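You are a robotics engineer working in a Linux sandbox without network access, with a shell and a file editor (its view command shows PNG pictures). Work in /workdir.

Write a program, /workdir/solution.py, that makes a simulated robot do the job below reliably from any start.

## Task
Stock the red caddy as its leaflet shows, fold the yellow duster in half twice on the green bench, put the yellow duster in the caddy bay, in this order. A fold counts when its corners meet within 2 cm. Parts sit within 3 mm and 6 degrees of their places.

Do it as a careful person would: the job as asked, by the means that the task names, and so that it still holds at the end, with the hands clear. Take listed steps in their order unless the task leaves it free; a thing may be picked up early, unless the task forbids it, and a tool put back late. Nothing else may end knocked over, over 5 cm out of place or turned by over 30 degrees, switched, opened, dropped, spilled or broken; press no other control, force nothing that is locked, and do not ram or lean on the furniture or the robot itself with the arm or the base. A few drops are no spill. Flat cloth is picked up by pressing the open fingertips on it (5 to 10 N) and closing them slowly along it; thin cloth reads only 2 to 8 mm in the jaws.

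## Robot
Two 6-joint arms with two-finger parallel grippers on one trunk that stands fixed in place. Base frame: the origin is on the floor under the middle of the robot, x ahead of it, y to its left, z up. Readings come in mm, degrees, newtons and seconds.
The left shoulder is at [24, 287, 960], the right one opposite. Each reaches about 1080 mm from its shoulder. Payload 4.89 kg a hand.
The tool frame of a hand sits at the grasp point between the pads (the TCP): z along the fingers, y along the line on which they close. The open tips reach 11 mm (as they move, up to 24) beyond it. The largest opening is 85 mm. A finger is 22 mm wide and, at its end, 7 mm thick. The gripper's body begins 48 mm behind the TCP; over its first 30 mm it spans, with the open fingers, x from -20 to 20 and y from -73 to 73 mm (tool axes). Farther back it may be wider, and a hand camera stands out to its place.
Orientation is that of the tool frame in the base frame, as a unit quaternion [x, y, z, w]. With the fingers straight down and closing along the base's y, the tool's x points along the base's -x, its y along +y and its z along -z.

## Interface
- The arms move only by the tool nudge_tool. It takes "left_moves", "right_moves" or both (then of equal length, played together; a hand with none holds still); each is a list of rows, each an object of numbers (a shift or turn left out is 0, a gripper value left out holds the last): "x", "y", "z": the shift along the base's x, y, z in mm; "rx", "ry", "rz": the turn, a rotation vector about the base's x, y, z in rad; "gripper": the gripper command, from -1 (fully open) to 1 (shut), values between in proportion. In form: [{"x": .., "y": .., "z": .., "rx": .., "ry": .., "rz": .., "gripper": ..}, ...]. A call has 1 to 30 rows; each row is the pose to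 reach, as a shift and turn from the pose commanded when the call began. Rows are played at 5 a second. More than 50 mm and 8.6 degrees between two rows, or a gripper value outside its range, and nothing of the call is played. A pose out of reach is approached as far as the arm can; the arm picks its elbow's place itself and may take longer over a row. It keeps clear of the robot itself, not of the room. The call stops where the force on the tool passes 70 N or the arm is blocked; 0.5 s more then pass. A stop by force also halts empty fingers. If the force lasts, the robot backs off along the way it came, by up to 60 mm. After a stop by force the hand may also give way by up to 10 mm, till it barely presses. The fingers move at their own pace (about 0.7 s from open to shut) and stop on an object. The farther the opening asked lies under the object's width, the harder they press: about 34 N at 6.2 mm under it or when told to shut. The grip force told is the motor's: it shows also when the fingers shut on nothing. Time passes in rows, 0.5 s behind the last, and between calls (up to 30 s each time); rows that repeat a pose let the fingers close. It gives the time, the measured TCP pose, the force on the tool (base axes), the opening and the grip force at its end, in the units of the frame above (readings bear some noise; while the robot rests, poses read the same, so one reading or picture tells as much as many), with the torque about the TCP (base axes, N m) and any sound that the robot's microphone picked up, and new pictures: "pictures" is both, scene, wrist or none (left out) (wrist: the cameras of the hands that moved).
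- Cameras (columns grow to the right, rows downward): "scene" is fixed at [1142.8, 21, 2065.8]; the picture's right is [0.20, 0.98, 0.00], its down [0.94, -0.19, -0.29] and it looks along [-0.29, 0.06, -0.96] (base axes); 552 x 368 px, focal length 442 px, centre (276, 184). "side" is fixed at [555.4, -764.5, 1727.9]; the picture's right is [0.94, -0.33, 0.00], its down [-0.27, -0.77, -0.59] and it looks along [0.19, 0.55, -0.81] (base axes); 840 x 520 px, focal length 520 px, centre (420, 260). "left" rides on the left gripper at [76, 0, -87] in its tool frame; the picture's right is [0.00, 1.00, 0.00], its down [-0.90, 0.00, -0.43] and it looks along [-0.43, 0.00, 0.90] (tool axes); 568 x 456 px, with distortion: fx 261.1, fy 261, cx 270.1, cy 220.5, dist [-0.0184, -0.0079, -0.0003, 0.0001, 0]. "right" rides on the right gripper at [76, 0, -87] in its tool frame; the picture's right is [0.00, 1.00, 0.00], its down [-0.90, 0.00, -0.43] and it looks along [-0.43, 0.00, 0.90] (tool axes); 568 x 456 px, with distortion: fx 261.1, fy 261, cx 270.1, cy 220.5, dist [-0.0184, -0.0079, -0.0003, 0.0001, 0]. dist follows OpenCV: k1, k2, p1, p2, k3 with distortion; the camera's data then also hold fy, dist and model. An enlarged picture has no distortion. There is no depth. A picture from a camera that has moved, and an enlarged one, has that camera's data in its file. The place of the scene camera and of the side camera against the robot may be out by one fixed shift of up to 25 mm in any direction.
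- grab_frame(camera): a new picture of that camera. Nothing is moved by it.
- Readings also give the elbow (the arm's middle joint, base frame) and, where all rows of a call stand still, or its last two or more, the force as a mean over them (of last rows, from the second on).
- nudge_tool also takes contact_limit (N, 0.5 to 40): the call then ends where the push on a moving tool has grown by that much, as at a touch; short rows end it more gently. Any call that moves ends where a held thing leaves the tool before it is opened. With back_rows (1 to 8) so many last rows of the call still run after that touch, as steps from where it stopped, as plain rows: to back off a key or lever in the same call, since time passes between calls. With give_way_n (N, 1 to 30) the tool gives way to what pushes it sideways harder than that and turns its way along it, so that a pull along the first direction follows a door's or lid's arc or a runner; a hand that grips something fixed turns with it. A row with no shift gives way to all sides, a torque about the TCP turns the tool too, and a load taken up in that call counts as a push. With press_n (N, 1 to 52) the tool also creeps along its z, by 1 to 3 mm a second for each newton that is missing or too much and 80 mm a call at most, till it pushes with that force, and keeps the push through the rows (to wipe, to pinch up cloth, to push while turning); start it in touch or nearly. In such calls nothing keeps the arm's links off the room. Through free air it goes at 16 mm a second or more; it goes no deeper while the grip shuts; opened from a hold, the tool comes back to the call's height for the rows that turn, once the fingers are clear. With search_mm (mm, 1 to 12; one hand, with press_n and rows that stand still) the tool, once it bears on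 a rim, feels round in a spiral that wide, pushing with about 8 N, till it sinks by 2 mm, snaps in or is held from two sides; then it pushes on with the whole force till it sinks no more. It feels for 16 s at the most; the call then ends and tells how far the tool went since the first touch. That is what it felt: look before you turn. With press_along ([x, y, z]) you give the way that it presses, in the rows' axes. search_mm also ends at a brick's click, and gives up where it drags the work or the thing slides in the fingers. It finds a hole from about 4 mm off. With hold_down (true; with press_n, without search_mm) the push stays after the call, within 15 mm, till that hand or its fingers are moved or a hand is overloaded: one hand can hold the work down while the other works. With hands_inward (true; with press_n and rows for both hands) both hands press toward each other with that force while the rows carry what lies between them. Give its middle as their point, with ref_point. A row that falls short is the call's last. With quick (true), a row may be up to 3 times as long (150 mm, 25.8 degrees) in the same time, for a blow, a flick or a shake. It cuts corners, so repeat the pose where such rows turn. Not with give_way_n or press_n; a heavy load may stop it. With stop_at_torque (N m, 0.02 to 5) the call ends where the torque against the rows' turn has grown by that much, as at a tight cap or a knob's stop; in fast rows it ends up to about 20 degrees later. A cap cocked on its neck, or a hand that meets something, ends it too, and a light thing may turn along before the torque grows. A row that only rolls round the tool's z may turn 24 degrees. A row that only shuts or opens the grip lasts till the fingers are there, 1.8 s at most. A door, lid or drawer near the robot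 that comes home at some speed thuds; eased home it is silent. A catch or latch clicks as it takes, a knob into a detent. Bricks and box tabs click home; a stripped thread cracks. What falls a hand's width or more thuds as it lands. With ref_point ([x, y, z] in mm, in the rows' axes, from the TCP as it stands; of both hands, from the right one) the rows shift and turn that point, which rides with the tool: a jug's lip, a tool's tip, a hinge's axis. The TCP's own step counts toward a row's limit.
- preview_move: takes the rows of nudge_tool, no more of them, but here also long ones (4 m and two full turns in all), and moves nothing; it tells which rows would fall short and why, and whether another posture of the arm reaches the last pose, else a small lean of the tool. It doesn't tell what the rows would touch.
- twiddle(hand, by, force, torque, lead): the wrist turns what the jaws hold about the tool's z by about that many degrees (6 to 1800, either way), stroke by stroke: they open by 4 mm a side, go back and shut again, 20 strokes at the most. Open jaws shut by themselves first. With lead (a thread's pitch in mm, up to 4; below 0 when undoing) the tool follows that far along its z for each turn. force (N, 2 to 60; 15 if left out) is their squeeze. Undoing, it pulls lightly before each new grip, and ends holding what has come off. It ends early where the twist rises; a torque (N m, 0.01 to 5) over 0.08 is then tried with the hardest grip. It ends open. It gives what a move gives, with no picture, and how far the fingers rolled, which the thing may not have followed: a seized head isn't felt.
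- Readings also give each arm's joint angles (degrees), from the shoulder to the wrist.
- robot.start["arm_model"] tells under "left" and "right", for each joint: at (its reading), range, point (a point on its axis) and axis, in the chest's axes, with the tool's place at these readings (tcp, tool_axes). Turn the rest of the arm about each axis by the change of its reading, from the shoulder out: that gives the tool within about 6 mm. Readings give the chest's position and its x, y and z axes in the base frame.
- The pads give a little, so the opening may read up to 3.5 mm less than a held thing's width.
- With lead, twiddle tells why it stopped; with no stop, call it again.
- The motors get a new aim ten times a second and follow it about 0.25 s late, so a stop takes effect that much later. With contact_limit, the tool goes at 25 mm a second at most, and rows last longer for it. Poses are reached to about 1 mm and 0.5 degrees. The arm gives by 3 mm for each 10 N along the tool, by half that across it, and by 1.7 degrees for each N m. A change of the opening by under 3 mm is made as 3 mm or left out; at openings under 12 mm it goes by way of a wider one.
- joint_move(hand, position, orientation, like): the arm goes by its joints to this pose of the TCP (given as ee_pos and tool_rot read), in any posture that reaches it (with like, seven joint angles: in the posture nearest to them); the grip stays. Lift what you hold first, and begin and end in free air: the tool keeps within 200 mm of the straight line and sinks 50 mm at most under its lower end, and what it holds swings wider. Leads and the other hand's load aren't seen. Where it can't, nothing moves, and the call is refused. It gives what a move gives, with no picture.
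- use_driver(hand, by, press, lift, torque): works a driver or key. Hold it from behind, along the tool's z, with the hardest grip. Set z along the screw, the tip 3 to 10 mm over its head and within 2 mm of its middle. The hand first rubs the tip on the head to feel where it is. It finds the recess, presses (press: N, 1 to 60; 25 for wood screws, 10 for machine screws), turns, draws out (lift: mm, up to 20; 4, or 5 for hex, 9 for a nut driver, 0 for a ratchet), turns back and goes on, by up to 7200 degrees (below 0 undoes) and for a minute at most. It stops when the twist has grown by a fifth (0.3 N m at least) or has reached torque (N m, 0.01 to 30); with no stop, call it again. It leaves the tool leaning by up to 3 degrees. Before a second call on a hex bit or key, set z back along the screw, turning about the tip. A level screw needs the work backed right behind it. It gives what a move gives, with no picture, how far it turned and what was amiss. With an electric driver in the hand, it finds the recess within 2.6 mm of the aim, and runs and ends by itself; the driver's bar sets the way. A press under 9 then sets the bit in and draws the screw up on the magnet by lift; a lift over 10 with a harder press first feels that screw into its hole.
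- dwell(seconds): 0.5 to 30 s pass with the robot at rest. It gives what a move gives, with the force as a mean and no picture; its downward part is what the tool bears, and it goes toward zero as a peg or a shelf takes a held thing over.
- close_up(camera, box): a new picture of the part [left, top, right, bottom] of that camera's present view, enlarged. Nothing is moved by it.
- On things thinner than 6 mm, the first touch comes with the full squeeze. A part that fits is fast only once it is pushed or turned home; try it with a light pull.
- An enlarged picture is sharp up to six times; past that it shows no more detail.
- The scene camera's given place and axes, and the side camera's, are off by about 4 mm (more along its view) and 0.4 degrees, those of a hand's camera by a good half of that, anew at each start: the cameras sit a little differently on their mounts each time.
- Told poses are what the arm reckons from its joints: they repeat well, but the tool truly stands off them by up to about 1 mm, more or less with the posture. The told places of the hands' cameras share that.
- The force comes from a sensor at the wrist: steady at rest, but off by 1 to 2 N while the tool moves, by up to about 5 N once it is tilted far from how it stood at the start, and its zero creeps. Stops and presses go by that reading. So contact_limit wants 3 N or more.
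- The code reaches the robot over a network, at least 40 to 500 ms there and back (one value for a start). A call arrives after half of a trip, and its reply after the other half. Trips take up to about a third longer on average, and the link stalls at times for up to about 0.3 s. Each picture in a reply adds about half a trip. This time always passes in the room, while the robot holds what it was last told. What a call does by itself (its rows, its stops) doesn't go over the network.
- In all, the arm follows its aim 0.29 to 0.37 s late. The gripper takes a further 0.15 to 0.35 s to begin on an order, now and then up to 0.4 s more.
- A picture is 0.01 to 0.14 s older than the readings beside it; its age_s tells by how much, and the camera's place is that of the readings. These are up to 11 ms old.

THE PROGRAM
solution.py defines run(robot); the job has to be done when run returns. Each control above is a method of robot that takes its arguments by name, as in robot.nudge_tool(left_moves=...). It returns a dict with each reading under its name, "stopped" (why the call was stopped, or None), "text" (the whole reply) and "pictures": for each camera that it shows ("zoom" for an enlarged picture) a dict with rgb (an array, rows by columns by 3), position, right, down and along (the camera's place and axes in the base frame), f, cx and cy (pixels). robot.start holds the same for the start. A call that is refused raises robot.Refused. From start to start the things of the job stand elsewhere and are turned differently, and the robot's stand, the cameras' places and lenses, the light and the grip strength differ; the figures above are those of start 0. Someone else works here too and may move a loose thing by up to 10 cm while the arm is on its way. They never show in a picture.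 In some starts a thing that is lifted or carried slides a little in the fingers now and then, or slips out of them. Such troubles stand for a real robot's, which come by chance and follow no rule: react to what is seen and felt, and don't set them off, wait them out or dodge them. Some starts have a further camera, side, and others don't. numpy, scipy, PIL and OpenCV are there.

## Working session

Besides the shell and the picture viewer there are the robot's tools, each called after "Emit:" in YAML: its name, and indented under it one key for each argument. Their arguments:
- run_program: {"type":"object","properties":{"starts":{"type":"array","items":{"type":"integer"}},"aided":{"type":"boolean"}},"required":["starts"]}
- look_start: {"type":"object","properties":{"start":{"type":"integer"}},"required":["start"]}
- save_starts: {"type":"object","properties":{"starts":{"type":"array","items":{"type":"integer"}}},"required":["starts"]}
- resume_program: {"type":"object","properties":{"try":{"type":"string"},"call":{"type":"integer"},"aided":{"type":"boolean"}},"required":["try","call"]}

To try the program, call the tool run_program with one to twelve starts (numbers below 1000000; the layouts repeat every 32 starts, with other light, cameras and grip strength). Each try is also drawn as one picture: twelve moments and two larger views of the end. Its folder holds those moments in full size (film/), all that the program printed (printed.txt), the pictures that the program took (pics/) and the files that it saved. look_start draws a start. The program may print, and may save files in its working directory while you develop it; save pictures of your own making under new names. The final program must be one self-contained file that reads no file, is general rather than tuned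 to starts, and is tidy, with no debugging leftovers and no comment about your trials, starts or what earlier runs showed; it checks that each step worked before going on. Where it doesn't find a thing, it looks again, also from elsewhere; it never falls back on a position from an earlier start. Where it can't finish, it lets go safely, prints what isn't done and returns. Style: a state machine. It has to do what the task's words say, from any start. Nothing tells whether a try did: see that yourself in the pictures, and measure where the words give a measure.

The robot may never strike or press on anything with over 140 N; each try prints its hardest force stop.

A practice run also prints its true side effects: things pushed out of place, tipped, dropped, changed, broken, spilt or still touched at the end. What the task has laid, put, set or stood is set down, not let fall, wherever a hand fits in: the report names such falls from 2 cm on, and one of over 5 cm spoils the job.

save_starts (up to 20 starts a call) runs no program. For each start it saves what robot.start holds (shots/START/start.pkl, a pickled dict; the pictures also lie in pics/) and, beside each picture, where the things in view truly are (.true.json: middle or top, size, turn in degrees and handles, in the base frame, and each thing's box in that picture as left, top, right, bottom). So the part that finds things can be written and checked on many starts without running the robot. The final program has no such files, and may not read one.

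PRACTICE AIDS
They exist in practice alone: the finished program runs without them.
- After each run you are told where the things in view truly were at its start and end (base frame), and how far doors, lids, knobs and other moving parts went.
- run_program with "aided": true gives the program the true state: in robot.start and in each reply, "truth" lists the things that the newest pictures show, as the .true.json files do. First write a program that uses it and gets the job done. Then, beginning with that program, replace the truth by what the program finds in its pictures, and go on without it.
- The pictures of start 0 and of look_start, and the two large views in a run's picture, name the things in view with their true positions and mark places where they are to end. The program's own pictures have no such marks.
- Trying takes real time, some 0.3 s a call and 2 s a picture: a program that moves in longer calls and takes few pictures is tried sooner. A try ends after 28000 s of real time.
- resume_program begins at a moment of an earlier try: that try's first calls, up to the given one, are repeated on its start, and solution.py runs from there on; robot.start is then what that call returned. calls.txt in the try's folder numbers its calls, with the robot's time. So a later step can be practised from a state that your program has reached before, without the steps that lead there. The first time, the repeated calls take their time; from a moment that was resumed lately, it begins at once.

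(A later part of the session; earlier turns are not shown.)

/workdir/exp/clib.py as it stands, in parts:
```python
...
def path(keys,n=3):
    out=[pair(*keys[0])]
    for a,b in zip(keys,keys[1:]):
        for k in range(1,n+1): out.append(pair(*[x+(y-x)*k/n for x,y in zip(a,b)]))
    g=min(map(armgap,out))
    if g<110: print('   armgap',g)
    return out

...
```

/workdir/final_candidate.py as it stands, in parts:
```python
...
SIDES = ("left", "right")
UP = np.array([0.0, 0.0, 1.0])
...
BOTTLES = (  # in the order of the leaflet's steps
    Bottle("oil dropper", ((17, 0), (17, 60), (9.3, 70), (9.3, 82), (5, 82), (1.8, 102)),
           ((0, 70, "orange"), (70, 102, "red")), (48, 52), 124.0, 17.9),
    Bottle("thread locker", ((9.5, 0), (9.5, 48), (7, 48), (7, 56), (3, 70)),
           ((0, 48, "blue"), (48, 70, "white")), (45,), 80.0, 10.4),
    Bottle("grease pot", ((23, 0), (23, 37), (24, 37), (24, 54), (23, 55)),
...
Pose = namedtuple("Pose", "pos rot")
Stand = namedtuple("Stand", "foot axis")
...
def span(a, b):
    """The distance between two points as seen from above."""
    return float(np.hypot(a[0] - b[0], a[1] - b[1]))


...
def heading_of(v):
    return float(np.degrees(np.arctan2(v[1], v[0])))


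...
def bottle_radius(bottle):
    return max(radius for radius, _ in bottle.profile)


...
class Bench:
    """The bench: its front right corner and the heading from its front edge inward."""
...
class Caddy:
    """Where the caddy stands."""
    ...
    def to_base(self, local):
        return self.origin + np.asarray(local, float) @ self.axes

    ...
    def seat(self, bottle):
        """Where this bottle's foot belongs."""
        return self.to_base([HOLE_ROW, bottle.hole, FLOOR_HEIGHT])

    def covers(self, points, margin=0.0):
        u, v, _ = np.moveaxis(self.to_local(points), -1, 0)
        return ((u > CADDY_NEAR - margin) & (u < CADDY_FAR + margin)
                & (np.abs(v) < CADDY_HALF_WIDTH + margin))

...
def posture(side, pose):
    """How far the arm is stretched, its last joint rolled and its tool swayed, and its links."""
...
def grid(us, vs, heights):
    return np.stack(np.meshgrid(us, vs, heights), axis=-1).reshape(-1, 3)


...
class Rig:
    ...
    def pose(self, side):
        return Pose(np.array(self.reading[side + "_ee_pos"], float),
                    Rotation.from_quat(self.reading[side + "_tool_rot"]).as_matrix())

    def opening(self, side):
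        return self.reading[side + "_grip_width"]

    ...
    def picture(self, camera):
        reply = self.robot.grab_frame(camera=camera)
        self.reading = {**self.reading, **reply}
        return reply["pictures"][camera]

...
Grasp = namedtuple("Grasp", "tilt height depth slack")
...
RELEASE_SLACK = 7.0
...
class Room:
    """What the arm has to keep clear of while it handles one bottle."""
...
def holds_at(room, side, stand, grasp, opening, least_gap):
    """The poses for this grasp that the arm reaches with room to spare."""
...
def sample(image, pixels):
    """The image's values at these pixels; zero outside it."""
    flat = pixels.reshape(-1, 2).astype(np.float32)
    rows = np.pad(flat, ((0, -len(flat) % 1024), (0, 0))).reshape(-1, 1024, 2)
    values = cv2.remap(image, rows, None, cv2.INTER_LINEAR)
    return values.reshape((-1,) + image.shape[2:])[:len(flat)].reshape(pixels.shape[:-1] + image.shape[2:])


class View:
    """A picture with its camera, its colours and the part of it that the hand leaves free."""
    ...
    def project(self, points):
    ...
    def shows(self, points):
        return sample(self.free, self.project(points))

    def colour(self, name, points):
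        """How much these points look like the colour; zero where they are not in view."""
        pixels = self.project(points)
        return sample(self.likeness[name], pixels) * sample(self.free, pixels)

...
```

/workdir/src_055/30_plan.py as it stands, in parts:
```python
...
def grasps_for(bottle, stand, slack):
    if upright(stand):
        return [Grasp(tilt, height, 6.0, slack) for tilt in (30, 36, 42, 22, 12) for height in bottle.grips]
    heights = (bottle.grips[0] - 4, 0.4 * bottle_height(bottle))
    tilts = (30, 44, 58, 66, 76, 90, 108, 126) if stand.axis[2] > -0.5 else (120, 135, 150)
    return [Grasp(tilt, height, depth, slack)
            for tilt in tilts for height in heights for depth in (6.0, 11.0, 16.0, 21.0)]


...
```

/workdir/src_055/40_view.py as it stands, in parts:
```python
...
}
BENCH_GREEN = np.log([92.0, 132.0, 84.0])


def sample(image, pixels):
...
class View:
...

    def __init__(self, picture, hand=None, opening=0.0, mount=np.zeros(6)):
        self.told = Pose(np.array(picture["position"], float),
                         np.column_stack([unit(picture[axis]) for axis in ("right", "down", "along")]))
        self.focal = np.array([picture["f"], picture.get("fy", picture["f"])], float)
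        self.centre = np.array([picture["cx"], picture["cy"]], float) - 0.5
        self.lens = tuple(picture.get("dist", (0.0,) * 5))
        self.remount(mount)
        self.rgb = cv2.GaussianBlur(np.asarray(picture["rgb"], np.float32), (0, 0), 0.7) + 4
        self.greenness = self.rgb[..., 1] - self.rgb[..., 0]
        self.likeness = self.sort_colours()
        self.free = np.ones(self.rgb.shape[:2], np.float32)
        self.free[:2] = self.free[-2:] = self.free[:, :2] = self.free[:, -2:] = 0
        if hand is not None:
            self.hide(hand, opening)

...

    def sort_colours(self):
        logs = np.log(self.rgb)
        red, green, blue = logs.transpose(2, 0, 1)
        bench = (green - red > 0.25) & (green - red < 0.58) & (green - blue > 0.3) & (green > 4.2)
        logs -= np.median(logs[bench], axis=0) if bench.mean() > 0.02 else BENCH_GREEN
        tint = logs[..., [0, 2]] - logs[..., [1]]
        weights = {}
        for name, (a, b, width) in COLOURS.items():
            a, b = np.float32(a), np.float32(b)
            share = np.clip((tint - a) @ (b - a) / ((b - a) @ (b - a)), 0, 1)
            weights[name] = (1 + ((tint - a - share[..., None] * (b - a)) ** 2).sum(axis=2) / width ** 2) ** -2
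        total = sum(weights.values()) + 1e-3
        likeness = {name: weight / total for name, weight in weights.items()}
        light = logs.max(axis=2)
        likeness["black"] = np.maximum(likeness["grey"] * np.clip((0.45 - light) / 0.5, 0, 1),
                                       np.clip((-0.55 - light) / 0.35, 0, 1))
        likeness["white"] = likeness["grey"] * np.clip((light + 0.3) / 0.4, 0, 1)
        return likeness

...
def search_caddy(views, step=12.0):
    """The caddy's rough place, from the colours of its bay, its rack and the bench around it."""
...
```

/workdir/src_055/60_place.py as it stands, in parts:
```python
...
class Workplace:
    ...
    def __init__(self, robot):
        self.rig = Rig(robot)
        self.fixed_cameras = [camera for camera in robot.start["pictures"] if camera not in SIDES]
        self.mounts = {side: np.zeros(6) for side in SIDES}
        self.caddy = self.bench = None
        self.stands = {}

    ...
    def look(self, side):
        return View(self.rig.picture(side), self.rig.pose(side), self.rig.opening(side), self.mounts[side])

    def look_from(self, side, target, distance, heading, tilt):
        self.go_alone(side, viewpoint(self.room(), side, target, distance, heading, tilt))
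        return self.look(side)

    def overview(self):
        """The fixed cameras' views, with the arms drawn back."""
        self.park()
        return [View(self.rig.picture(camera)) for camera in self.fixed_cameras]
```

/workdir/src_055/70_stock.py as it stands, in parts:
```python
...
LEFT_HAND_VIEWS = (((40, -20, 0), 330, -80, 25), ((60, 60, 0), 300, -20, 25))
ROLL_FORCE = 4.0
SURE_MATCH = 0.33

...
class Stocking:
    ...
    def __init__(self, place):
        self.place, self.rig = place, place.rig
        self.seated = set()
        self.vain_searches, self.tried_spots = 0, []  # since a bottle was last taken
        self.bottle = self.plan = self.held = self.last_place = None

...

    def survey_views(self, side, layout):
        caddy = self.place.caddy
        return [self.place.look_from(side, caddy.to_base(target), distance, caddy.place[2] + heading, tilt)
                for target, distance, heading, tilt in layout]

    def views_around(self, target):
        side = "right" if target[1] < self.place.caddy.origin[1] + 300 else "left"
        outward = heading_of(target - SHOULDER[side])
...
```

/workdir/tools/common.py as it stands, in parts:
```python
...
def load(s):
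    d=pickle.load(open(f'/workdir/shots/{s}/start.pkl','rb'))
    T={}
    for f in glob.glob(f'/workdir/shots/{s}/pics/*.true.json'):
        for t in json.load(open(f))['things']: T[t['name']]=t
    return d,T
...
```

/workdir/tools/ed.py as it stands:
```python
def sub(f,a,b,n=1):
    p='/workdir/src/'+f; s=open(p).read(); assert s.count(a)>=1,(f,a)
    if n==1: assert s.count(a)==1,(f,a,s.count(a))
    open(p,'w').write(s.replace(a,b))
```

```bash
cd /workdir && cat > /tmp/p.py <<'E'
import glob
exec(''.join(open(f).read() for f in sorted(glob.glob('/workdir/src/[1-8]*.py'))))
def seatplaces(c,k,tilts,depth,hh,slack=20,least=1):
    b=BOTTLES[k]; bench=Bench((c.origin[0]-227,c.origin[1]-300),0)
    room=Room(c,bench,{o:Stand(c.seat(o),UP) for o in BOTTLES[:k]}); goal=Stand(c.seat(b),UP); out=[]
    for side in ('right',):
        s=''
        for t in tilts:
            H=holds_at(room,side,goal,Grasp(t,hh,depth,slack),2*bottle_radius(b)+RELEASE_SLACK,least)
            h=max(H,key=lambda h:h.gap,default=None)
            s+='%2d/%-4.1f'%(len(H),h.gap)+'h%3.0f s%3.0f '%(heading_of(h.pose.rot[:,2]),posture(side,h.pose).stretch) if H else ' '*17
        out.append(s)
    return ' | '.join(out)
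T=(30,36,42,48,54,60,66)
for cx,cy in ((874,-90),(874,-140),(874,-190),(824,-90)):
    c=Caddy(cx,cy,0); print(cx,cy)
    for depth in (6,10,14,17):
        for hh in (45,41): print('   ',depth,hh,seatplaces(c,1,T,depth,hh))
E
time python3 /tmp/p.py
```

```text
874 -90
    6 45                   1/1.1 h 44 s810  1/1.3 h 52 s805  2/1.3 h 60 s808  2/2.4 h 60 s804                                   
    6 41                                    1/1.3 h 52 s806  1/2.0 h 60 s808  2/1.5 h 60 s805  2/1.2 h 60 s806                  
    10 45                   1/2.0 h 44 s807  3/2.5 h 52 s803  4/4.5 h 60 s806  4/4.1 h 60 s802  4/4.7 h 60 s802                  
    10 41                   1/2.1 h 44 s808  4/3.0 h 52 s803  4/4.2 h 60 s806  4/4.3 h 60 s802  3/4.8 h 60 s803                  
    14 45                   3/4.2 h 44 s805  5/4.4 h 52 s800  5/7.1 h 60 s803  5/7.7 h 60 s799  4/7.9 h 60 s799                  
    14 41                   3/4.0 h 44 s805  5/4.4 h 52 s801  5/7.4 h 60 s804  5/7.5 h 60 s800  4/7.8 h 60 s800                  
    17 45                   4/4.7 h 44 s803  7/9.1 h 60 s810  6/9.6 h 60 s801  5/9.8 h 60 s797  4/10.3h 60 s797                  
    17 41                   3/4.9 h 44 s804  6/9.3 h 60 s810  6/9.4 h 60 s802  5/9.8 h 60 s797  4/8.4 h 60 s798                  
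874 -140
    6 45                   2/1.6 h 52 s801  2/2.1 h 60 s801  3/3.6 h 68 s807  3/4.0 h 68 s804  1/3.2 h 68 s804                  
    6 41                                    1/1.3 h 52 s790  1/2.0 h 60 s794  3/3.4 h 68 s804  3/3.4 h 68 s805                  
    10 45  1/2.9 h 44 s806  2/2.3 h 52 s799  3/4.6 h 60 s799  5/6.7 h 68 s805  6/6.5 h 68 s802  5/6.9 h 68 s802                  
    10 41  1/2.4 h 44 s806  2/2.4 h 52 s799  4/4.9 h 60 s799  5/6.5 h 68 s806  5/6.6 h 68 s802  4/7.0 h 68 s802                  
    14 45  3/4.2 h 44 s804  5/7.3 h 60 s808  5/7.0 h 60 s796  6/9.5 h 68 s804  7/10.0h 68 s799  5/10.2h 68 s799                  
    14 41  3/4.4 h 44 s804  5/7.1 h 60 s808  5/7.0 h 60 s797  6/9.7 h 68 s804  7/9.8 h 68 s800  5/10.1h 68 s800                  
    17 45  3/4.7 h 44 s803  5/8.8 h 60 s806  6/9.1 h 60 s795  7/11.9h 68 s802  7/12.0h 68 s798  5/12.0h 68 s798                  
    17 41  3/4.6 h 44 s803  5/8.9 h 60 s806  5/9.3 h 60 s795  7/11.7h 68 s802  7/12.0h 68 s798  5/12.0h 68 s798                  
874 -190
    6 45  1/1.4 h 52 s801  3/2.8 h 60 s798  3/4.2 h 68 s803  3/3.6 h 68 s796  4/5.7 h 76 s810  2/5.2 h 76 s809  1/3.3 h 68 s797 
    6 41                                    2/1.9 h 68 s803  1/2.0 h 60 s781  4/3.4 h 68 s793  4/4.9 h 76 s809  1/1.5 h 68 s798 
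    10 45  2/3.3 h 52 s800  3/4.7 h 60 s797  4/6.8 h 68 s801  5/6.7 h 68 s794  7/8.4 h 76 s809  5/8.8 h 76 s807  1/3.6 h 68 s795 
    10 41  2/2.9 h 52 s800  3/4.7 h 60 s797  5/7.1 h 68 s801  5/6.5 h 68 s794  6/8.5 h 76 s809  4/8.9 h 76 s808  1/1.7 h 68 s795 
    14 45  4/4.8 h 52 s798  5/7.3 h 60 s795  6/9.3 h 68 s800  6/9.5 h 68 s792  8/11.9h 76 s807  5/12.0h 76 s806  1/4.0 h 68 s792 
    14 41  4/5.3 h 52 s798  5/7.1 h 60 s795  6/9.3 h 68 s800  6/9.7 h 68 s793  8/11.8h 76 s808  5/12.0h 76 s806  1/2.1 h 68 s793 
    17 45  4/6.2 h 52 s797  5/8.8 h 60 s794  7/11.4h 68 s798  7/11.9h 68 s791  8/12.0h 68 s787  6/12.0h 68 s786  1/4.4 h 68 s790 
    17 41  4/6.1 h 52 s797  5/8.9 h 60 s794  6/11.6h 68 s799  7/11.7h 68 s791  8/12.0h 68 s787  5/12.0h 68 s787  1/2.5 h 68 s791 
824 -90
    6 45  3/5.6 h 68 s803  5/6.9 h 76 s804  4/6.1 h 76 s795  6/8.4 h 84 s808  5/8.5 h 84 s804  3/8.1 h 84 s802                  
    6 41  1/2.5 h 68 s803  1/3.0 h 68 s790  2/1.9 h 68 s780  2/2.0 h 60 s760  5/3.4 h 68 s770  5/5.2 h 84 s803                  
    10 45  4/7.8 h 68 s801  5/9.0 h 76 s803  6/8.8 h 76 s794  7/11.0h 84 s806  7/10.9h 84 s802  7/11.2h 84 s801                  
    10 41  4/7.3 h 68 s801  5/7.1 h 68 s789  7/7.6 h 76 s794  7/7.4 h 84 s807  7/9.8 h 84 s803  6/10.0h 84 s801                  
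    14 45  6/9.7 h 68 s800  7/11.5h 76 s802  8/11.3h 76 s792  8/12.0h 84 s805  8/12.0h 84 s801  7/12.0h 76 s780                  
    14 41  6/9.9 h 68 s800  7/11.4h 76 s802  8/11.3h 76 s793  8/12.0h 84 s805  8/12.0h 84 s801  7/12.0h 76 s781                  
    17 45  7/11.1h 68 s799  8/12.0h 76 s801  9/12.0h 76 s791  9/12.0h 76 s784  8/12.0h 68 s763  7/12.0h 68 s763                  
    17 41  6/11.1h 68 s799  7/12.0h 76 s801  8/12.0h 76 s791  9/12.0h 76 s784  8/12.0h 68 s763  7/12.0h 68 s764                  
real	0m5.372s
user	0m5.399s
sys	0m0.070s
```

```bash
cd /workdir && python3 - <<'E'
import sys; sys.path.insert(0,'tools')
from ed import sub
sub('30_plan.py','''        return [Grasp(tilt, height, 6.0, slack) for tilt in (30, 36, 42, 22, 12) for height in bottle.grips]
''','''        return [Grasp(tilt, height, depth, slack)
                for tilt in (30, 36, 42, 48, 54, 22, 12) for height in bottle.grips for depth in (6.0, 13.0)]
''')
E
ls shots; ls shots/0 shots/0/pics
```

```text
0
1
10
11
12
13
14
15
16
17
18
19
2
20
21
3
4
5
6
7
8
9
shots/0:
pics
start.pkl

shots/0/pics:
000_left.json
000_left.png
000_left.true.json
000_right.json
000_right.png
000_right.true.json
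000_scene.json
000_scene.png
000_scene.true.json
000_side.json
000_side.png
000_side.true.json
```

Emit:
save_starts:
  starts: [25,27,1000,1001,1002,1003,1004,1005,1006,1007,1008,1009,1010,1011,1012,1013,1014,1015,1016,1017]

```text
shots/25: start.pkl, pics/000_scene.true.json, pics/000_right.true.json, pics/000_left.true.json, pics/000_side.true.json
shots/27: start.pkl, pics/000_scene.true.json, pics/000_right.true.json, pics/000_left.true.json, pics/000_side.true.json
shots/1000: start.pkl, pics/000_scene.true.json, pics/000_right.true.json, pics/000_left.true.json, pics/000_side.true.json
shots/1001: start.pkl, pics/000_scene.true.json, pics/000_right.true.json, pics/000_left.true.json, pics/000_side.true.json
shots/1002: start.pkl, pics/000_scene.true.json, pics/000_right.true.json, pics/000_left.true.json, pics/000_side.true.json
shots/1003: start.pkl, pics/000_scene.true.json, pics/000_right.true.json, pics/000_left.true.json, pics/000_side.true.json
shots/1004: start.pkl, pics/000_scene.true.json, pics/000_right.true.json, pics/000_left.true.json, pics/000_side.true.json
shots/1005: start.pkl, pics/000_scene.true.json, pics/000_right.true.json, pics/000_left.true.json, pics/000_side.true.json
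shots/1006: start.pkl, pics/000_scene.true.json, pics/000_right.true.json, pics/000_left.true.json, pics/000_side.true.json
shots/1007: start.pkl, pics/000_scene.true.json, pics/000_right.true.json, pics/000_left.true.json, pics/000_side.true.json
shots/1008: start.pkl, pics/000_scene.true.json, pics/000_right.true.json, pics/000_left.true.json, pics/000_side.true.json
shots/1009: start.pkl, pics/000_scene.true.json, pics/000_right.true.json, pics/000_left.true.json, pics/000_side.true.json
shots/1010: start.pkl, pics/000_scene.true.json, pics/000_right.true.json, pics/000_left.true.json, pics/000_side.true.json
shots/1011: start.pkl, pics/000_scene.true.json, pics/000_right.true.json, pics/000_left.true.json, pics/000_side.true.json
shots/1012: start.pkl, pics/000_scene.true.json, pics/000_right.true.json, pics/000_left.true.json, pics/000_side.true.json
shots/1013: start.pkl, pics/000_scene.true.json, pics/000_right.true.json, pics/000_left.true.json, pics/000_side.true.json
shots/1014: start.pkl, pics/000_scene.true.json, pics/000_right.true.json, pics/000_left.true.json, pics/000_side.true.json
shots/1015: start.pkl, pics/000_scene.true.json, pics/000_right.true.json, pics/000_left.true.json, pics/000_side.true.json
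shots/1016: start.pkl, pics/000_scene.true.json, pics/000_right.true.json, pics/000_left.true.json, pics/000_side.true.json
shots/1017: start.pkl, pics/000_scene.true.json, pics/000_right.true.json, pics/000_left.true.json, pics/000_side.true.json
```

Emit:
save_starts:
  starts: [1018,1019,1020,1021,1022,1023,1024,1025,1026,1027,1028,1029,1030,1031,1032,1033,1034,1035,1036,1037]

```text
shots/1018: start.pkl, pics/000_scene.true.json, pics/000_right.true.json, pics/000_left.true.json, pics/000_side.true.json
shots/1019: start.pkl, pics/000_scene.true.json, pics/000_right.true.json, pics/000_left.true.json, pics/000_side.true.json
shots/1020: start.pkl, pics/000_scene.true.json, pics/000_right.true.json, pics/000_left.true.json, pics/000_side.true.json
shots/1021: start.pkl, pics/000_scene.true.json, pics/000_right.true.json, pics/000_left.true.json, pics/000_side.true.json
shots/1022: start.pkl, pics/000_scene.true.json, pics/000_right.true.json, pics/000_left.true.json, pics/000_side.true.json
shots/1023: start.pkl, pics/000_scene.true.json, pics/000_right.true.json, pics/000_left.true.json, pics/000_side.true.json
shots/1024: start.pkl, pics/000_scene.true.json, pics/000_right.true.json, pics/000_left.true.json, pics/000_side.true.json
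shots/1025: start.pkl, pics/000_scene.true.json, pics/000_right.true.json, pics/000_left.true.json, pics/000_side.true.json
shots/1026: start.pkl, pics/000_scene.true.json, pics/000_right.true.json, pics/000_left.true.json, pics/000_side.true.json
shots/1027: start.pkl, pics/000_scene.true.json, pics/000_right.true.json, pics/000_left.true.json, pics/000_side.true.json
shots/1028: start.pkl, pics/000_scene.true.json, pics/000_right.true.json, pics/000_left.true.json, pics/000_side.true.json
shots/1029: start.pkl, pics/000_scene.true.json, pics/000_right.true.json, pics/000_left.true.json, pics/000_side.true.json
shots/1030: start.pkl, pics/000_scene.true.json, pics/000_right.true.json, pics/000_left.true.json, pics/000_side.true.json
shots/1031: start.pkl, pics/000_scene.true.json, pics/000_right.true.json, pics/000_left.true.json, pics/000_side.true.json
shots/1032: start.pkl, pics/000_scene.true.json, pics/000_right.true.json, pics/000_left.true.json, pics/000_side.true.json
shots/1033: start.pkl, pics/000_scene.true.json, pics/000_right.true.json, pics/000_left.true.json, pics/000_side.true.json
shots/1034: start.pkl, pics/000_scene.true.json, pics/000_right.true.json, pics/000_left.true.json, pics/000_side.true.json
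shots/1035: start.pkl, pics/000_scene.true.json, pics/000_right.true.json, pics/000_left.true.json, pics/000_side.true.json
shots/1036: start.pkl, pics/000_scene.true.json, pics/000_right.true.json, pics/000_left.true.json, pics/000_side.true.json
shots/1037: start.pkl, pics/000_scene.true.json, pics/000_right.true.json, pics/000_left.true.json, pics/000_side.true.json
```

Emit:
save_starts:
  starts: [1038,1039,1040,1041,1042,1043,1044,1045,1046,1047,1048,1049,1050,1051,1052,1053,1054,1055,1056,1057]

```text
shots/1038: start.pkl, pics/000_scene.true.json, pics/000_right.true.json, pics/000_left.true.json, pics/000_side.true.json
shots/1039: start.pkl, pics/000_scene.true.json, pics/000_right.true.json, pics/000_left.true.json, pics/000_side.true.json
shots/1040: start.pkl, pics/000_scene.true.json, pics/000_right.true.json, pics/000_left.true.json, pics/000_side.true.json
shots/1041: start.pkl, pics/000_scene.true.json, pics/000_right.true.json, pics/000_left.true.json, pics/000_side.true.json
shots/1042: start.pkl, pics/000_scene.true.json, pics/000_right.true.json, pics/000_left.true.json, pics/000_side.true.json
shots/1043: start.pkl, pics/000_scene.true.json, pics/000_right.true.json, pics/000_left.true.json, pics/000_side.true.json
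shots/1044: start.pkl, pics/000_scene.true.json, pics/000_right.true.json, pics/000_left.true.json, pics/000_side.true.json
shots/1045: start.pkl, pics/000_scene.true.json, pics/000_right.true.json, pics/000_left.true.json, pics/000_side.true.json
shots/1046: start.pkl, pics/000_scene.true.json, pics/000_right.true.json, pics/000_left.true.json, pics/000_side.true.json
shots/1047: start.pkl, pics/000_scene.true.json, pics/000_right.true.json, pics/000_left.true.json, pics/000_side.true.json
shots/1048: start.pkl, pics/000_scene.true.json, pics/000_right.true.json, pics/000_left.true.json, pics/000_side.true.json
shots/1049: start.pkl, pics/000_scene.true.json, pics/000_right.true.json, pics/000_left.true.json, pics/000_side.true.json
shots/1050: start.pkl, pics/000_scene.true.json, pics/000_right.true.json, pics/000_left.true.json, pics/000_side.true.json
shots/1051: start.pkl, pics/000_scene.true.json, pics/000_right.true.json, pics/000_left.true.json, pics/000_side.true.json
shots/1052: start.pkl, pics/000_scene.true.json, pics/000_right.true.json, pics/000_left.true.json, pics/000_side.true.json
shots/1053: start.pkl, pics/000_scene.true.json, pics/000_right.true.json, pics/000_left.true.json, pics/000_side.true.json
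shots/1054: start.pkl, pics/000_scene.true.json, pics/000_right.true.json, pics/000_left.true.json, pics/000_side.true.json
shots/1055: start.pkl, pics/000_scene.true.json, pics/000_right.true.json, pics/000_left.true.json, pics/000_side.true.json
shots/1056: start.pkl, pics/000_scene.true.json, pics/000_right.true.json, pics/000_left.true.json, pics/000_side.true.json
shots/1057: start.pkl, pics/000_scene.true.json, pics/000_right.true.json, pics/000_left.true.json, pics/000_side.true.json
```

Emit:
save_starts:
  starts: [1058,1059,1060,1061,1062,1063,1064,1065,1066,1067,1068,1069,1070,1071,1072,1073,1074,1075,1076,1077]

```text
shots/1058: start.pkl, pics/000_scene.true.json, pics/000_right.true.json, pics/000_left.true.json, pics/000_side.true.json
shots/1059: start.pkl, pics/000_scene.true.json, pics/000_right.true.json, pics/000_left.true.json, pics/000_side.true.json
shots/1060: start.pkl, pics/000_scene.true.json, pics/000_right.true.json, pics/000_left.true.json, pics/000_side.true.json
shots/1061: start.pkl, pics/000_scene.true.json, pics/000_right.true.json, pics/000_left.true.json, pics/000_side.true.json
shots/1062: start.pkl, pics/000_scene.true.json, pics/000_right.true.json, pics/000_left.true.json, pics/000_side.true.json
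shots/1063: start.pkl, pics/000_scene.true.json, pics/000_right.true.json, pics/000_left.true.json, pics/000_side.true.json
shots/1064: start.pkl, pics/000_scene.true.json, pics/000_right.true.json, pics/000_left.true.json, pics/000_side.true.json
shots/1065: start.pkl, pics/000_scene.true.json, pics/000_right.true.json, pics/000_left.true.json, pics/000_side.true.json
shots/1066: start.pkl, pics/000_scene.true.json, pics/000_right.true.json, pics/000_left.true.json, pics/000_side.true.json
shots/1067: start.pkl, pics/000_scene.true.json, pics/000_right.true.json, pics/000_left.true.json, pics/000_side.true.json
shots/1068: start.pkl, pics/000_scene.true.json, pics/000_right.true.json, pics/000_left.true.json, pics/000_side.true.json
shots/1069: start.pkl, pics/000_scene.true.json, pics/000_right.true.json, pics/000_left.true.json, pics/000_side.true.json
shots/1070: start.pkl, pics/000_scene.true.json, pics/000_right.true.json, pics/000_left.true.json, pics/000_side.true.json
shots/1071: start.pkl, pics/000_scene.true.json, pics/000_right.true.json, pics/000_left.true.json, pics/000_side.true.json
shots/1072: start.pkl, pics/000_scene.true.json, pics/000_right.true.json, pics/000_left.true.json, pics/000_side.true.json
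shots/1073: start.pkl, pics/000_scene.true.json, pics/000_right.true.json, pics/000_left.true.json, pics/000_side.true.json
shots/1074: start.pkl, pics/000_scene.true.json, pics/000_right.true.json, pics/000_left.true.json, pics/000_side.true.json
shots/1075: start.pkl, pics/000_scene.true.json, pics/000_right.true.json, pics/000_left.true.json, pics/000_side.true.json
shots/1076: start.pkl, pics/000_scene.true.json, pics/000_right.true.json, pics/000_left.true.json, pics/000_side.true.json
shots/1077: start.pkl, pics/000_scene.true.json, pics/000_right.true.json, pics/000_left.true.json, pics/000_side.true.json
```

Emit:
save_starts:
  starts: [1078,1079,1080,1081,1082,1083,1084,1085,1086,1087,1088,1089,1090,1091,1092,1093,1094,1095,1096,1097]

```text
shots/1078: start.pkl, pics/000_scene.true.json, pics/000_right.true.json, pics/000_left.true.json, pics/000_side.true.json
shots/1079: start.pkl, pics/000_scene.true.json, pics/000_right.true.json, pics/000_left.true.json, pics/000_side.true.json
shots/1080: start.pkl, pics/000_scene.true.json, pics/000_right.true.json, pics/000_left.true.json, pics/000_side.true.json
shots/1081: start.pkl, pics/000_scene.true.json, pics/000_right.true.json, pics/000_left.true.json, pics/000_side.true.json
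shots/1082: start.pkl, pics/000_scene.true.json, pics/000_right.true.json, pics/000_left.true.json, pics/000_side.true.json
shots/1083: start.pkl, pics/000_scene.true.json, pics/000_right.true.json, pics/000_left.true.json, pics/000_side.true.json
shots/1084: start.pkl, pics/000_scene.true.json, pics/000_right.true.json, pics/000_left.true.json, pics/000_side.true.json
shots/1085: start.pkl, pics/000_scene.true.json, pics/000_right.true.json, pics/000_left.true.json, pics/000_side.true.json
shots/1086: start.pkl, pics/000_scene.true.json, pics/000_right.true.json, pics/000_left.true.json, pics/000_side.true.json
shots/1087: start.pkl, pics/000_scene.true.json, pics/000_right.true.json, pics/000_left.true.json, pics/000_side.true.json
shots/1088: start.pkl, pics/000_scene.true.json, pics/000_right.true.json, pics/000_left.true.json, pics/000_side.true.json
shots/1089: start.pkl, pics/000_scene.true.json, pics/000_right.true.json, pics/000_left.true.json, pics/000_side.true.json
shots/1090: start.pkl, pics/000_scene.true.json, pics/000_right.true.json, pics/000_left.true.json, pics/000_side.true.json
shots/1091: start.pkl, pics/000_scene.true.json, pics/000_right.true.json, pics/000_left.true.json, pics/000_side.true.json
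shots/1092: start.pkl, pics/000_scene.true.json, pics/000_right.true.json, pics/000_left.true.json, pics/000_side.true.json
shots/1093: start.pkl, pics/000_scene.true.json, pics/000_right.true.json, pics/000_left.true.json, pics/000_side.true.json
shots/1094: start.pkl, pics/000_scene.true.json, pics/000_right.true.json, pics/000_left.true.json, pics/000_side.true.json
shots/1095: start.pkl, pics/000_scene.true.json, pics/000_right.true.json, pics/000_left.true.json, pics/000_side.true.json
shots/1096: start.pkl, pics/000_scene.true.json, pics/000_right.true.json, pics/000_left.true.json, pics/000_side.true.json
shots/1097: start.pkl, pics/000_scene.true.json, pics/000_right.true.json, pics/000_left.true.json, pics/000_side.true.json
```

```bash
cd /workdir; python3 -c "
import json,pickle
print(json.dumps(json.load(open('shots/25/pics/000_scene.true.json')))[:900])
s=pickle.load(open('shots/25/start.pkl','rb')); print(list(s)); print({k:(v if k!='rgb' else v.shape) for k,v in s['pictures']['right'].items()})"
```

```text
{"time_s": 0.0, "things": [{"name": "oil dropper", "centre": [630.0, -527.0, 791.0], "size": [34.0, 34.0, 102.0], "yaw": 49.0, "tilt": 0, "foot_top_z": [740.0, 842.0], "box": [106, 212, 123, 222]}, {"name": "thread locker", "centre": [764.0, -83.0, 775.0], "size": [19.0, 19.0, 70.0], "yaw": -167.0, "tilt": 0, "foot_top_z": [740.0, 810.0], "box": [248, 180, 254, 188]}, {"name": "grease pot", "centre": [654.0, -307.0, 767.0], "size": [48.0, 48.0, 55.0], "yaw": -75.0, "tilt": 0, "foot_top_z": [740.0, 795.0], "box": [168, 180, 186, 197]}, {"name": "sealant stick", "centre": [669.0, -372.0, 777.0], "size": [24.0, 24.0, 75.0], "yaw": -87.0, "tilt": 0, "foot_top_z": [740.0, 815.0], "box": [154, 196, 168, 207]}, {"name": "leak tester", "centre": [648.0, -125.0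, 787.0], "size": [40.0, 40.0, 94.0], "yaw": 58.0, "tilt": 0, "foot_top_z": [740.0, 834.0], "box": [216, 152, 230, 169]}, {"name": "graphi
['stopped', 'text', 'clock', 'left_ee_pos', 'left_tool_rot', 'left_force', 'left_wrist_torque', 'left_grip_width', 'left_grip_force', 'left_joint angles', 'left_elbow', 'right_ee_pos', 'right_tool_rot', 'right_force', 'right_wrist_torque', 'right_grip_width', 'right_grip_force', 'right_joint angles', 'right_elbow', 'chest position', 'chest axes', 'pictures', 'arm_model']
{'position': array([ 616. , -409.6, 1076.9]), 'right': array([-5.0e-04,  1.0e+00,  1.6e-03]), 'down': array([ 9.025e-01, -2.000e-04,  4.307e-01]), 'along': array([ 0.4307,  0.0017, -0.9025]), 'f': 261.1, 'cx': 270.1, 'cy': 220.5, 'fy': 261.0, 'dist': array([-0.0184, -0.0079, -0.0003,  0.0001,  0.    ]), 'model': 'radial', 'age_s': 0.025, 'rgb': (456, 568, 3)}
```

```bash
cd /workdir && cat > tools/cast.py <<'E'
import sys; sys.path.insert(0,'/workdir/tools')
from S import *
import pickle, json, os
np.set_printoptions(precision=2,suppress=True,linewidth=200)
def load(n):
    s=pickle.load(open('/workdir/shots/%s/start.pkl'%n,'rb')); T={}
    for f in glob.glob('/workdir/shots/%s/pics/*.true.json'%n):
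        for t in json.load(open(f))['things']: T[t['name']]=t
    return s,T
def where(t): return np.array(t.get('centre') or t.get('top'))
def hand(s,side): return Pose(np.array(s[side+'_ee_pos'],float),Rotation.from_quat(s[side+'_tool_rot']).as_matrix())
def view(s,cam): return View(s['pictures'][cam],hand(s,cam),85.) if cam in SIDES else View(s['pictures'][cam])
def bench_points(T):
    bay=where(T['caddy bay']); c=Caddy(bay[0],bay[1],0)
    P=grid(np.arange(bay[0]-210,bay[0]+170,8.),np.arange(bay[1]-280,bay[1]+800,8.),[740])
    P=P[~c.covers(P,15)]
    if 'yellow duster' in T: P=P[np.linalg.norm(P-where(T['yellow duster']),axis=1)>215]
    return c,P
STARTS=sorted(map(int,os.listdir('/workdir/shots')))
if __name__=='__main__':
    R=[]
    for n in STARTS:
        s,T=load(n); c,P=bench_points(T)
        for cam in s['pictures']:
            v=view(s,cam); ok=v.shows(P)>0.9
            if ok.sum()<100: continue
            L=np.log(sample(v.rgb,v.project(P[ok]))); m=np.median(L,axis=0)
            B=c.to_base(grid(np.linspace(-80,80,9),np.linspace(-120,120,9),[4])); k=v.shows(B)>.9
            red=np.median(v.colour('red',B[k])) if k.sum()>10 else np.nan
            R.append((n,cam,np.median(L[:,1]-L[:,0]),np.median(L[:,1]-L[:,2]),m[1],np.median(v.colour('bench',P[ok])),red))
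    pickle.dump(R,open('/tmp/cast.pkl','wb'))
    for cam in ('left','right','scene','side'):
        A=np.array([r[2:] for r in R if r[1]==cam]); print(cam,len(A)); print(np.nanpercentile(A,[0,2,10,50,90,98,100],axis=0).T)
    for r in sorted(R,key=lambda r:r[5])[:12]: print(r[:2],np.array(r[2:]))
    print()
    for r in sorted(R,key=lambda r:r[2])[:12]: print(r[:2],np.array(r[2:]))
E
time python3 tools/cast.py
```

```text
left 122
[[0.28 0.32 0.33 0.37 0.41 0.44 0.45]
 [0.37 0.42 0.43 0.45 0.48 0.49 0.53]
 [4.58 4.66 4.79 4.91 5.06 5.17 5.21]
 [0.98 0.98 0.98 0.98 0.98 0.98 0.98]
 [1.   1.   1.   1.   1.   1.   1.  ]]
right 122
[[0.19 0.29 0.31 0.35 0.39 0.42 0.5 ]
 [0.38 0.41 0.42 0.46 0.49 0.51 0.53]
 [4.7  4.75 4.81 4.97 5.08 5.18 5.2 ]
 [0.6  0.98 0.98 0.98 0.98 0.98 0.98]
 [0.98 1.   1.   1.   1.   1.   1.  ]]
scene 122
[[0.25 0.28 0.3  0.35 0.38 0.41 0.42]
 [0.38 0.39 0.41 0.44 0.47 0.5  0.5 ]
 [4.41 4.5  4.58 4.68 4.79 4.85 4.94]
 [0.98 0.98 0.98 0.98 0.98 0.98 0.98]
 [0.99 0.99 0.99 1.   1.   1.   1.  ]]
side 122
[[0.26 0.29 0.32 0.35 0.38 0.4  0.41]
 [0.34 0.39 0.41 0.44 0.47 0.5  0.51]
 [4.42 4.5  4.56 4.66 4.84 4.93 5.05]
 [0.2  0.93 0.98 0.98 0.98 0.98 0.98]
 [0.   0.32 0.99 1.   1.   1.   1.  ]]
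(1065, 'side') [0.32 0.44 4.54 0.2  1.  ]
(25, 'right') [0.19 0.53 4.94 0.6  0.98]
(1038, 'side') [0.36 0.39 4.56 0.84 0.99]
(1009, 'side') [0.32 0.43 4.85 0.92 1.  ]
(18, 'side') [0.33 0.46 4.72 0.95 1.  ]
(13, 'side') [0.35 0.42 4.64 0.96 0.99]
(1095, 'side') [0.32 0.43 4.42 0.97 1.  ]
(1058, 'side') [0.33 0.47 4.75 0.97 0.99]
(1094, 'side') [0.32 0.46 4.57 0.98 0.  ]
(1041, 'scene') [0.37 0.41 4.72 0.98 1.  ]
(1053, 'side') [0.38 0.41 4.82 0.98 1.  ]
(1068, 'side') [0.32 0.42 4.9  0.98 1.  ]

(25, 'right') [0.19 0.53 4.94 0.6  0.98]
(1, 'scene') [0.25 0.5  4.59 0.98 1.  ]
(1066, 'side') [0.26 0.49 4.83 0.98 1.  ]
(1092, 'side') [0.27 0.47 4.6  0.98 1.  ]
(1042, 'scene') [0.28 0.44 4.8  0.98 1.  ]
(1055, 'left') [0.28 0.53 4.85 0.98 1.  ]
(1040, 'scene') [0.28 0.46 4.79 0.98 1.  ]
(1040, 'right') [0.28 0.49 5.01 0.98 1.  ]
(1010, 'side') [0.28 0.44 4.67 0.98 1.  ]
(5, 'scene') [0.28 0.5  4.68 0.98 1.  ]
(1011, 'scene') [0.28 0.5  4.49 0.98 1.  ]
(0, 'right') [0.29 0.51 5.08 0.98 1.  ]
real	0m35.707s
user	0m33.159s
sys	0m0.999s
```

```bash
cd /workdir && cat > /tmp/c2.py <<'E'
import sys; sys.path.insert(0,'/workdir/tools')
from cast import *
R=pickle.load(open('/tmp/cast.pkl','rb')); truth={(r[0],r[1]):np.array(r[2:5]) for r in R}
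def est(rgb,lo,hi):
    L=np.log(cv2.GaussianBlur(np.float32(rgb),(0,0),2.0)[::2,::2].reshape(-1,3)+4)
    g=np.minimum(L[:,1]-L[:,0],L[:,1]-L[:,2])
    a,b=np.percentile(g,[lo,hi]); m=np.median(L[(g>=a)&(g<=b)],axis=0)
    for _ in range(3):
        t=L-m; near=(np.abs(t[:,[0,2]]-t[:,[1]]).max(axis=1)<0.1); m=np.median(L[near],axis=0)
    return np.array([m[1]-m[0],m[1]-m[2],m[1]]),near.mean()
E={}
rng=np.random.default_rng(0)
for n in STARTS:
    s,T=load(n)
    for cam,p in s['pictures'].items():
        if (n,cam) not in truth: continue
        e,sh=est(p['rgb'],92,98); E.setdefault(cam,[]).append([*(e-truth[n,cam]),sh,n])
        g=rng.uniform(-1,1,3)*[.25,0,.25]+rng.uniform(-.7,.4)
        e,sh=est((p['rgb']*np.exp(g)).clip(0,255),92,98); E.setdefault(cam+'*',[]).append([*(e-truth[n,cam]-[g[1]-g[0],g[1]-g[2],g[1]]),sh,n])
for cam,A in E.items():
    A=np.array(A); print(cam); print(np.percentile(A[:,:4],[0,2,50,98,100],axis=0).T, A[np.abs(A[:,:2]).max(axis=1)>.08,4])
# brightness of the bench through a run
for run in ('061_start27','061_start25','061_start22'):
    o=[]
    for f in sorted(glob.glob('/workdir/runs/%s/pics/*_right.png'%run))[:22]:
        e,sh=est(cv2.imread(f)[...,::-1],92,98); o.append('%.2f/%.2f/%.2f'%tuple(e))
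    print(run,' '.join(o))
E
python3 /tmp/c2.py
```

```text
scene
[[ 0.    0.01  0.02  0.03  0.03]
 [ 0.    0.    0.01  0.02  0.02]
 [-0.11 -0.1  -0.05 -0.    0.01]
 [ 0.07  0.08  0.2   0.27  0.28]] []
scene*
[[-0.03 -0.02  0.02  0.04  0.04]
 [-0.04 -0.03  0.01  0.03  0.04]
 [-0.12 -0.1  -0.04  0.01  0.02]
 [ 0.07  0.08  0.2   0.27  0.28]] []
right
[[-0.01 -0.01  0.    0.01  0.01]
 [-0.01 -0.01  0.    0.01  0.01]
 [-0.02 -0.02 -0.    0.02  0.04]
 [ 0.11  0.12  0.16  0.26  0.29]] []
right*
[[-0.03 -0.02  0.    0.02  0.02]
 [-0.03 -0.03  0.    0.01  0.02]
 [-0.02 -0.02  0.01  0.04  0.06]
 [ 0.11  0.12  0.16  0.26  0.29]] []
left
[[-0.01 -0.01  0.    0.01  0.01]
 [-0.   -0.    0.    0.01  0.01]
 [-0.05 -0.03 -0.01  0.02  0.02]
 [ 0.15  0.17  0.24  0.4   0.45]] []
left*
[[-0.03 -0.02 -0.    0.02  0.02]
 [-0.03 -0.03  0.    0.02  0.02]
 [-0.04 -0.04 -0.    0.04  0.04]
 [ 0.14  0.17  0.24  0.4   0.46]] []
side
[[-0.23  0.    0.01  0.03  0.05]
 [-0.09  0.    0.01  0.02  0.02]
 [-0.13 -0.1  -0.04  0.02  0.06]
 [ 0.07  0.07  0.15  0.25  0.61]] [1038. 1071.]
side*
[[-0.18 -0.02  0.01  0.04  0.05]
 [-0.09 -0.04  0.01  0.03  0.04]
 [-0.13 -0.09 -0.03  0.02  0.08]
 [ 0.05  0.07  0.15  0.24  0.61]] [1038.]
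061_start27 0.33/0.48/4.94 0.32/0.46/4.97 0.35/0.48/4.85 0.32/0.46/4.90 0.33/0.47/5.00 0.32/0.46/5.00 0.32/0.47/4.96 0.35/0.48/4.86 0.32/0.46/5.01 0.31/0.45/4.83 0.33/0.47/4.94 0.32/0.46/4.94 0.32/0.46/5.02 0.32/0.47/4.98 0.33/0.47/5.00 0.32/0.46/5.09 0.32/0.46/5.04 0.32/0.47/4.92 0.33/0.47/5.01 0.32/0.46/5.01 0.32/0.46/5.02 0.31/0.46/5.02
061_start25 0.20/0.53/4.96 0.20/0.53/5.00 0.21/0.53/5.04 0.19/0.53/4.86 0.18/0.52/5.03 0.20/0.53/4.92 0.21/0.54/4.92 0.19/0.53/4.92 0.18/0.52/4.89 0.20/0.54/4.87 0.21/0.54/4.91 0.19/0.54/4.83 0.18/0.52/4.96 0.20/0.54/4.87 0.21/0.54/5.00 0.19/0.53/4.92 0.18/0.52/4.92
061_start22 0.34/0.48/5.08 0.35/0.48/5.08 0.35/0.48/4.93 0.33/0.46/4.87 0.33/0.47/4.80 0.32/0.46/4.91 0.32/0.45/4.82 0.34/0.47/4.98 0.33/0.46/4.93 0.33/0.48/4.91 0.34/0.46/5.02 0.32/0.46/5.05 0.55/0.67/4.46 0.32/0.47/4.90 0.32/0.45/4.92 0.32/0.46/4.78 0.33/0.46/4.93 0.33/0.47/4.85 0.31/0.46/4.91 0.32/0.45/4.90 0.32/0.45/4.91 0.32/0.45/4.81
```

```bash
cd /workdir && python3 - <<'E'
import sys; sys.path.insert(0,'tools')
from ed import sub
sub('40_view.py','''BENCH_GREEN = np.log([92.0, 132.0, 84.0])

''','''

def smoothed(picture):
    return cv2.GaussianBlur(np.asarray(picture["rgb"], np.float32), (0, 0), 0.7) + 4


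def tints(logs):
    return logs[..., [0, 2]] - logs[..., [1]]


def colour_like(logs, guess):
    """The middle of the picture's colours that have about this one's tint and are not much darker."""
    near = (np.abs(tints(logs - guess)).max(axis=-1) < 0.12) & (logs[..., 1] > guess[1] - 0.7)
    return np.median(logs[near], axis=0) if near.mean() > 0.02 else guess


def bench_green(picture):
    """The bench's colour as this camera shows it: that of the greenest large area in a wide view."""
    logs = np.log(smoothed(picture))
    greenness = -tints(logs).max(axis=-1)
    low, high = np.percentile(greenness, [92, 98])
    guess = np.median(logs[(greenness >= low) & (greenness <= high)], axis=0)
    return colour_like(logs, colour_like(logs, guess))

''')
sub('40_view.py','def __init__(self, picture, hand=None,','def __init__(self, picture, green, hand=None,')
sub('40_view.py','''        self.rgb = cv2.GaussianBlur(np.asarray(picture["rgb"], np.float32), (0, 0), 0.7) + 4
''','''        self.rgb = smoothed(picture)
''')
sub('40_view.py','self.likeness = self.sort_colours()','self.likeness = self.sort_colours(green)')
sub('40_view.py','''    def sort_colours(self):
        logs = np.log(self.rgb)
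        red, green, blue = logs.transpose(2, 0, 1)
        bench = (green - red > 0.25) & (green - red < 0.58) & (green - blue > 0.3) & (green > 4.2)
        logs -= np.median(logs[bench], axis=0) if bench.mean() > 0.02 else BENCH_GREEN
        tint = logs[..., [0, 2]] - logs[..., [1]]
''','''    def sort_colours(self, green):
        logs = np.log(self.rgb)
        logs -= colour_like(logs, green)
        tint = tints(logs)
''')
sub('60_place.py','''        self.fixed_cameras = [camera for camera in robot.start["pictures"] if camera not in SIDES]
''','''        self.greens = {camera: bench_green(picture) for camera, picture in robot.start["pictures"].items()}
''')
sub('60_place.py','''        return View(self.rig.picture(side), self.rig.pose(side), self.rig.opening(side), self.mounts[side])
''','''        return View(self.rig.picture(side), self.greens[side], self.rig.pose(side), self.rig.opening(side),
                    self.mounts[side])
''')
sub('60_place.py','''        return [View(self.rig.picture(camera)) for camera in self.fixed_cameras]
''','''        return [View(self.rig.picture(camera), green) for camera, green in self.greens.items() if camera not in SIDES]
''')
sub('70_stock.py','''    def survey_views(self, side, layout):
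        caddy = self.place.caddy
        return [self.place.look_from(side, caddy.to_base(target), distance, caddy.place[2] + heading, tilt)
                for target, distance, heading, tilt in layout]
''','''    def survey_views(self, side, layout):
        """Views of places in the caddy's axes; each time that they are asked for, from other angles."""
        caddy, offset = self.place.caddy, RETRY_TURNS[self.looks[layout] % len(RETRY_TURNS)]
        self.looks[layout] += 1
        return [self.place.look_from(side, caddy.to_base(target), distance, caddy.place[2] + heading + offset, tilt)
                for target, distance, heading, tilt in layout]
''')
sub('70_stock.py','''ROLL_FORCE = 4.0
''','''RETRY_TURNS = (0, 20, -20)
ROLL_FORCE = 4.0
''')
sub('70_stock.py','''        self.seated = set()
''','''        self.seated, self.looks = set(), Counter()
''')
E
sed -i 's/^def view(s,cam):.*/def view(s,cam):\n    p=s["pictures"][cam]; return View(p,bench_green(p),hand(s,cam),85.) if cam in SIDES else View(p,bench_green(p))/' tools/cast.py
cat > /tmp/c3.py <<'E'
import sys; sys.path.insert(0,'/workdir/tools')
from cast import *
bad=0
for n in STARTS:
    s,T=load(n); bay=where(T['caddy bay'])
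    for cams in (['scene','side'],['scene']):
        c=search_caddy([view(s,k) for k in cams if k in s['pictures']])
        if c is None or span(c.origin,bay)>30 or abs(c.place[2])>5: print(n,cams,None if c is None else c.place-[*bay[:2],0])
print(sorted(Counter((round(where(load(n)[1]['caddy bay'])[0],-1),round(where(load(n)[1]['caddy bay'])[1],-1)) for n in STARTS).items()))
E
python3 tools/cast.py | head -42 | grep -v '^(' ; python3 tools/cast.py | grep '^(' | head -6; time python3 /tmp/c3.py
```

```text
left 122
[[0.28 0.32 0.33 0.37 0.41 0.44 0.45]
 [0.37 0.42 0.43 0.45 0.48 0.49 0.53]
 [4.58 4.66 4.79 4.91 5.06 5.17 5.21]
 [0.98 0.98 0.98 0.98 0.98 0.98 0.98]
 [1.   1.   1.   1.   1.   1.   1.  ]]
right 122
[[0.19 0.29 0.31 0.35 0.39 0.42 0.5 ]
 [0.38 0.41 0.42 0.46 0.49 0.51 0.53]
 [4.7  4.75 4.81 4.97 5.08 5.18 5.2 ]
 [0.98 0.98 0.98 0.98 0.98 0.98 0.98]
 [1.   1.   1.   1.   1.   1.   1.  ]]
scene 122
[[0.25 0.28 0.3  0.35 0.38 0.41 0.42]
 [0.38 0.39 0.41 0.44 0.47 0.5  0.5 ]
 [4.41 4.5  4.58 4.68 4.79 4.85 4.94]
 [0.98 0.98 0.98 0.98 0.98 0.98 0.98]
 [0.99 0.99 0.99 1.   1.   1.   1.  ]]
side 122
[[0.26 0.29 0.32 0.35 0.38 0.4  0.41]
 [0.34 0.39 0.41 0.44 0.47 0.5  0.51]
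 [4.42 4.5  4.56 4.66 4.84 4.93 5.05]
 [0.08 0.51 0.98 0.98 0.98 0.98 0.98]
 [0.   0.33 0.99 1.   1.   1.   1.  ]]

(1071, 'side') [0.35 0.45 4.57 0.08 0.99]
(1038, 'side') [0.36 0.39 4.56 0.17 0.99]
(1065, 'side') [0.32 0.44 4.54 0.2  1.  ]
(1009, 'side') [0.32 0.43 4.85 0.92 1.  ]
(18, 'side') [0.33 0.46 4.72 0.95 1.  ]
(13, 'side') [0.35 0.42 4.64 0.96 0.99]
1041 ['scene', 'side'] [ 36. -14.   0.]
1041 ['scene'] [ 30. -20.   0.]
[((np.float64(820.0), np.float64(-290.0)), 16), ((np.float64(820.0), np.float64(-240.0)), 12), ((np.float64(820.0), np.float64(-190.0)), 36), ((np.float64(820.0), np.float64(-140.0)), 19), ((np.float64(820.0), np.float64(-90.0)), 8), ((np.float64(870.0), np.float64(-290.0)), 3), ((np.float64(870.0), np.float64(-240.0)), 7), ((np.float64(870.0), np.float64(-190.0)), 13), ((np.float64(870.0), np.float64(-140.0)), 4), ((np.float64(870.0), np.float64(-90.0)), 4)]
real	3m48.875s
user	3m48.580s
sys	0m10.392s
```

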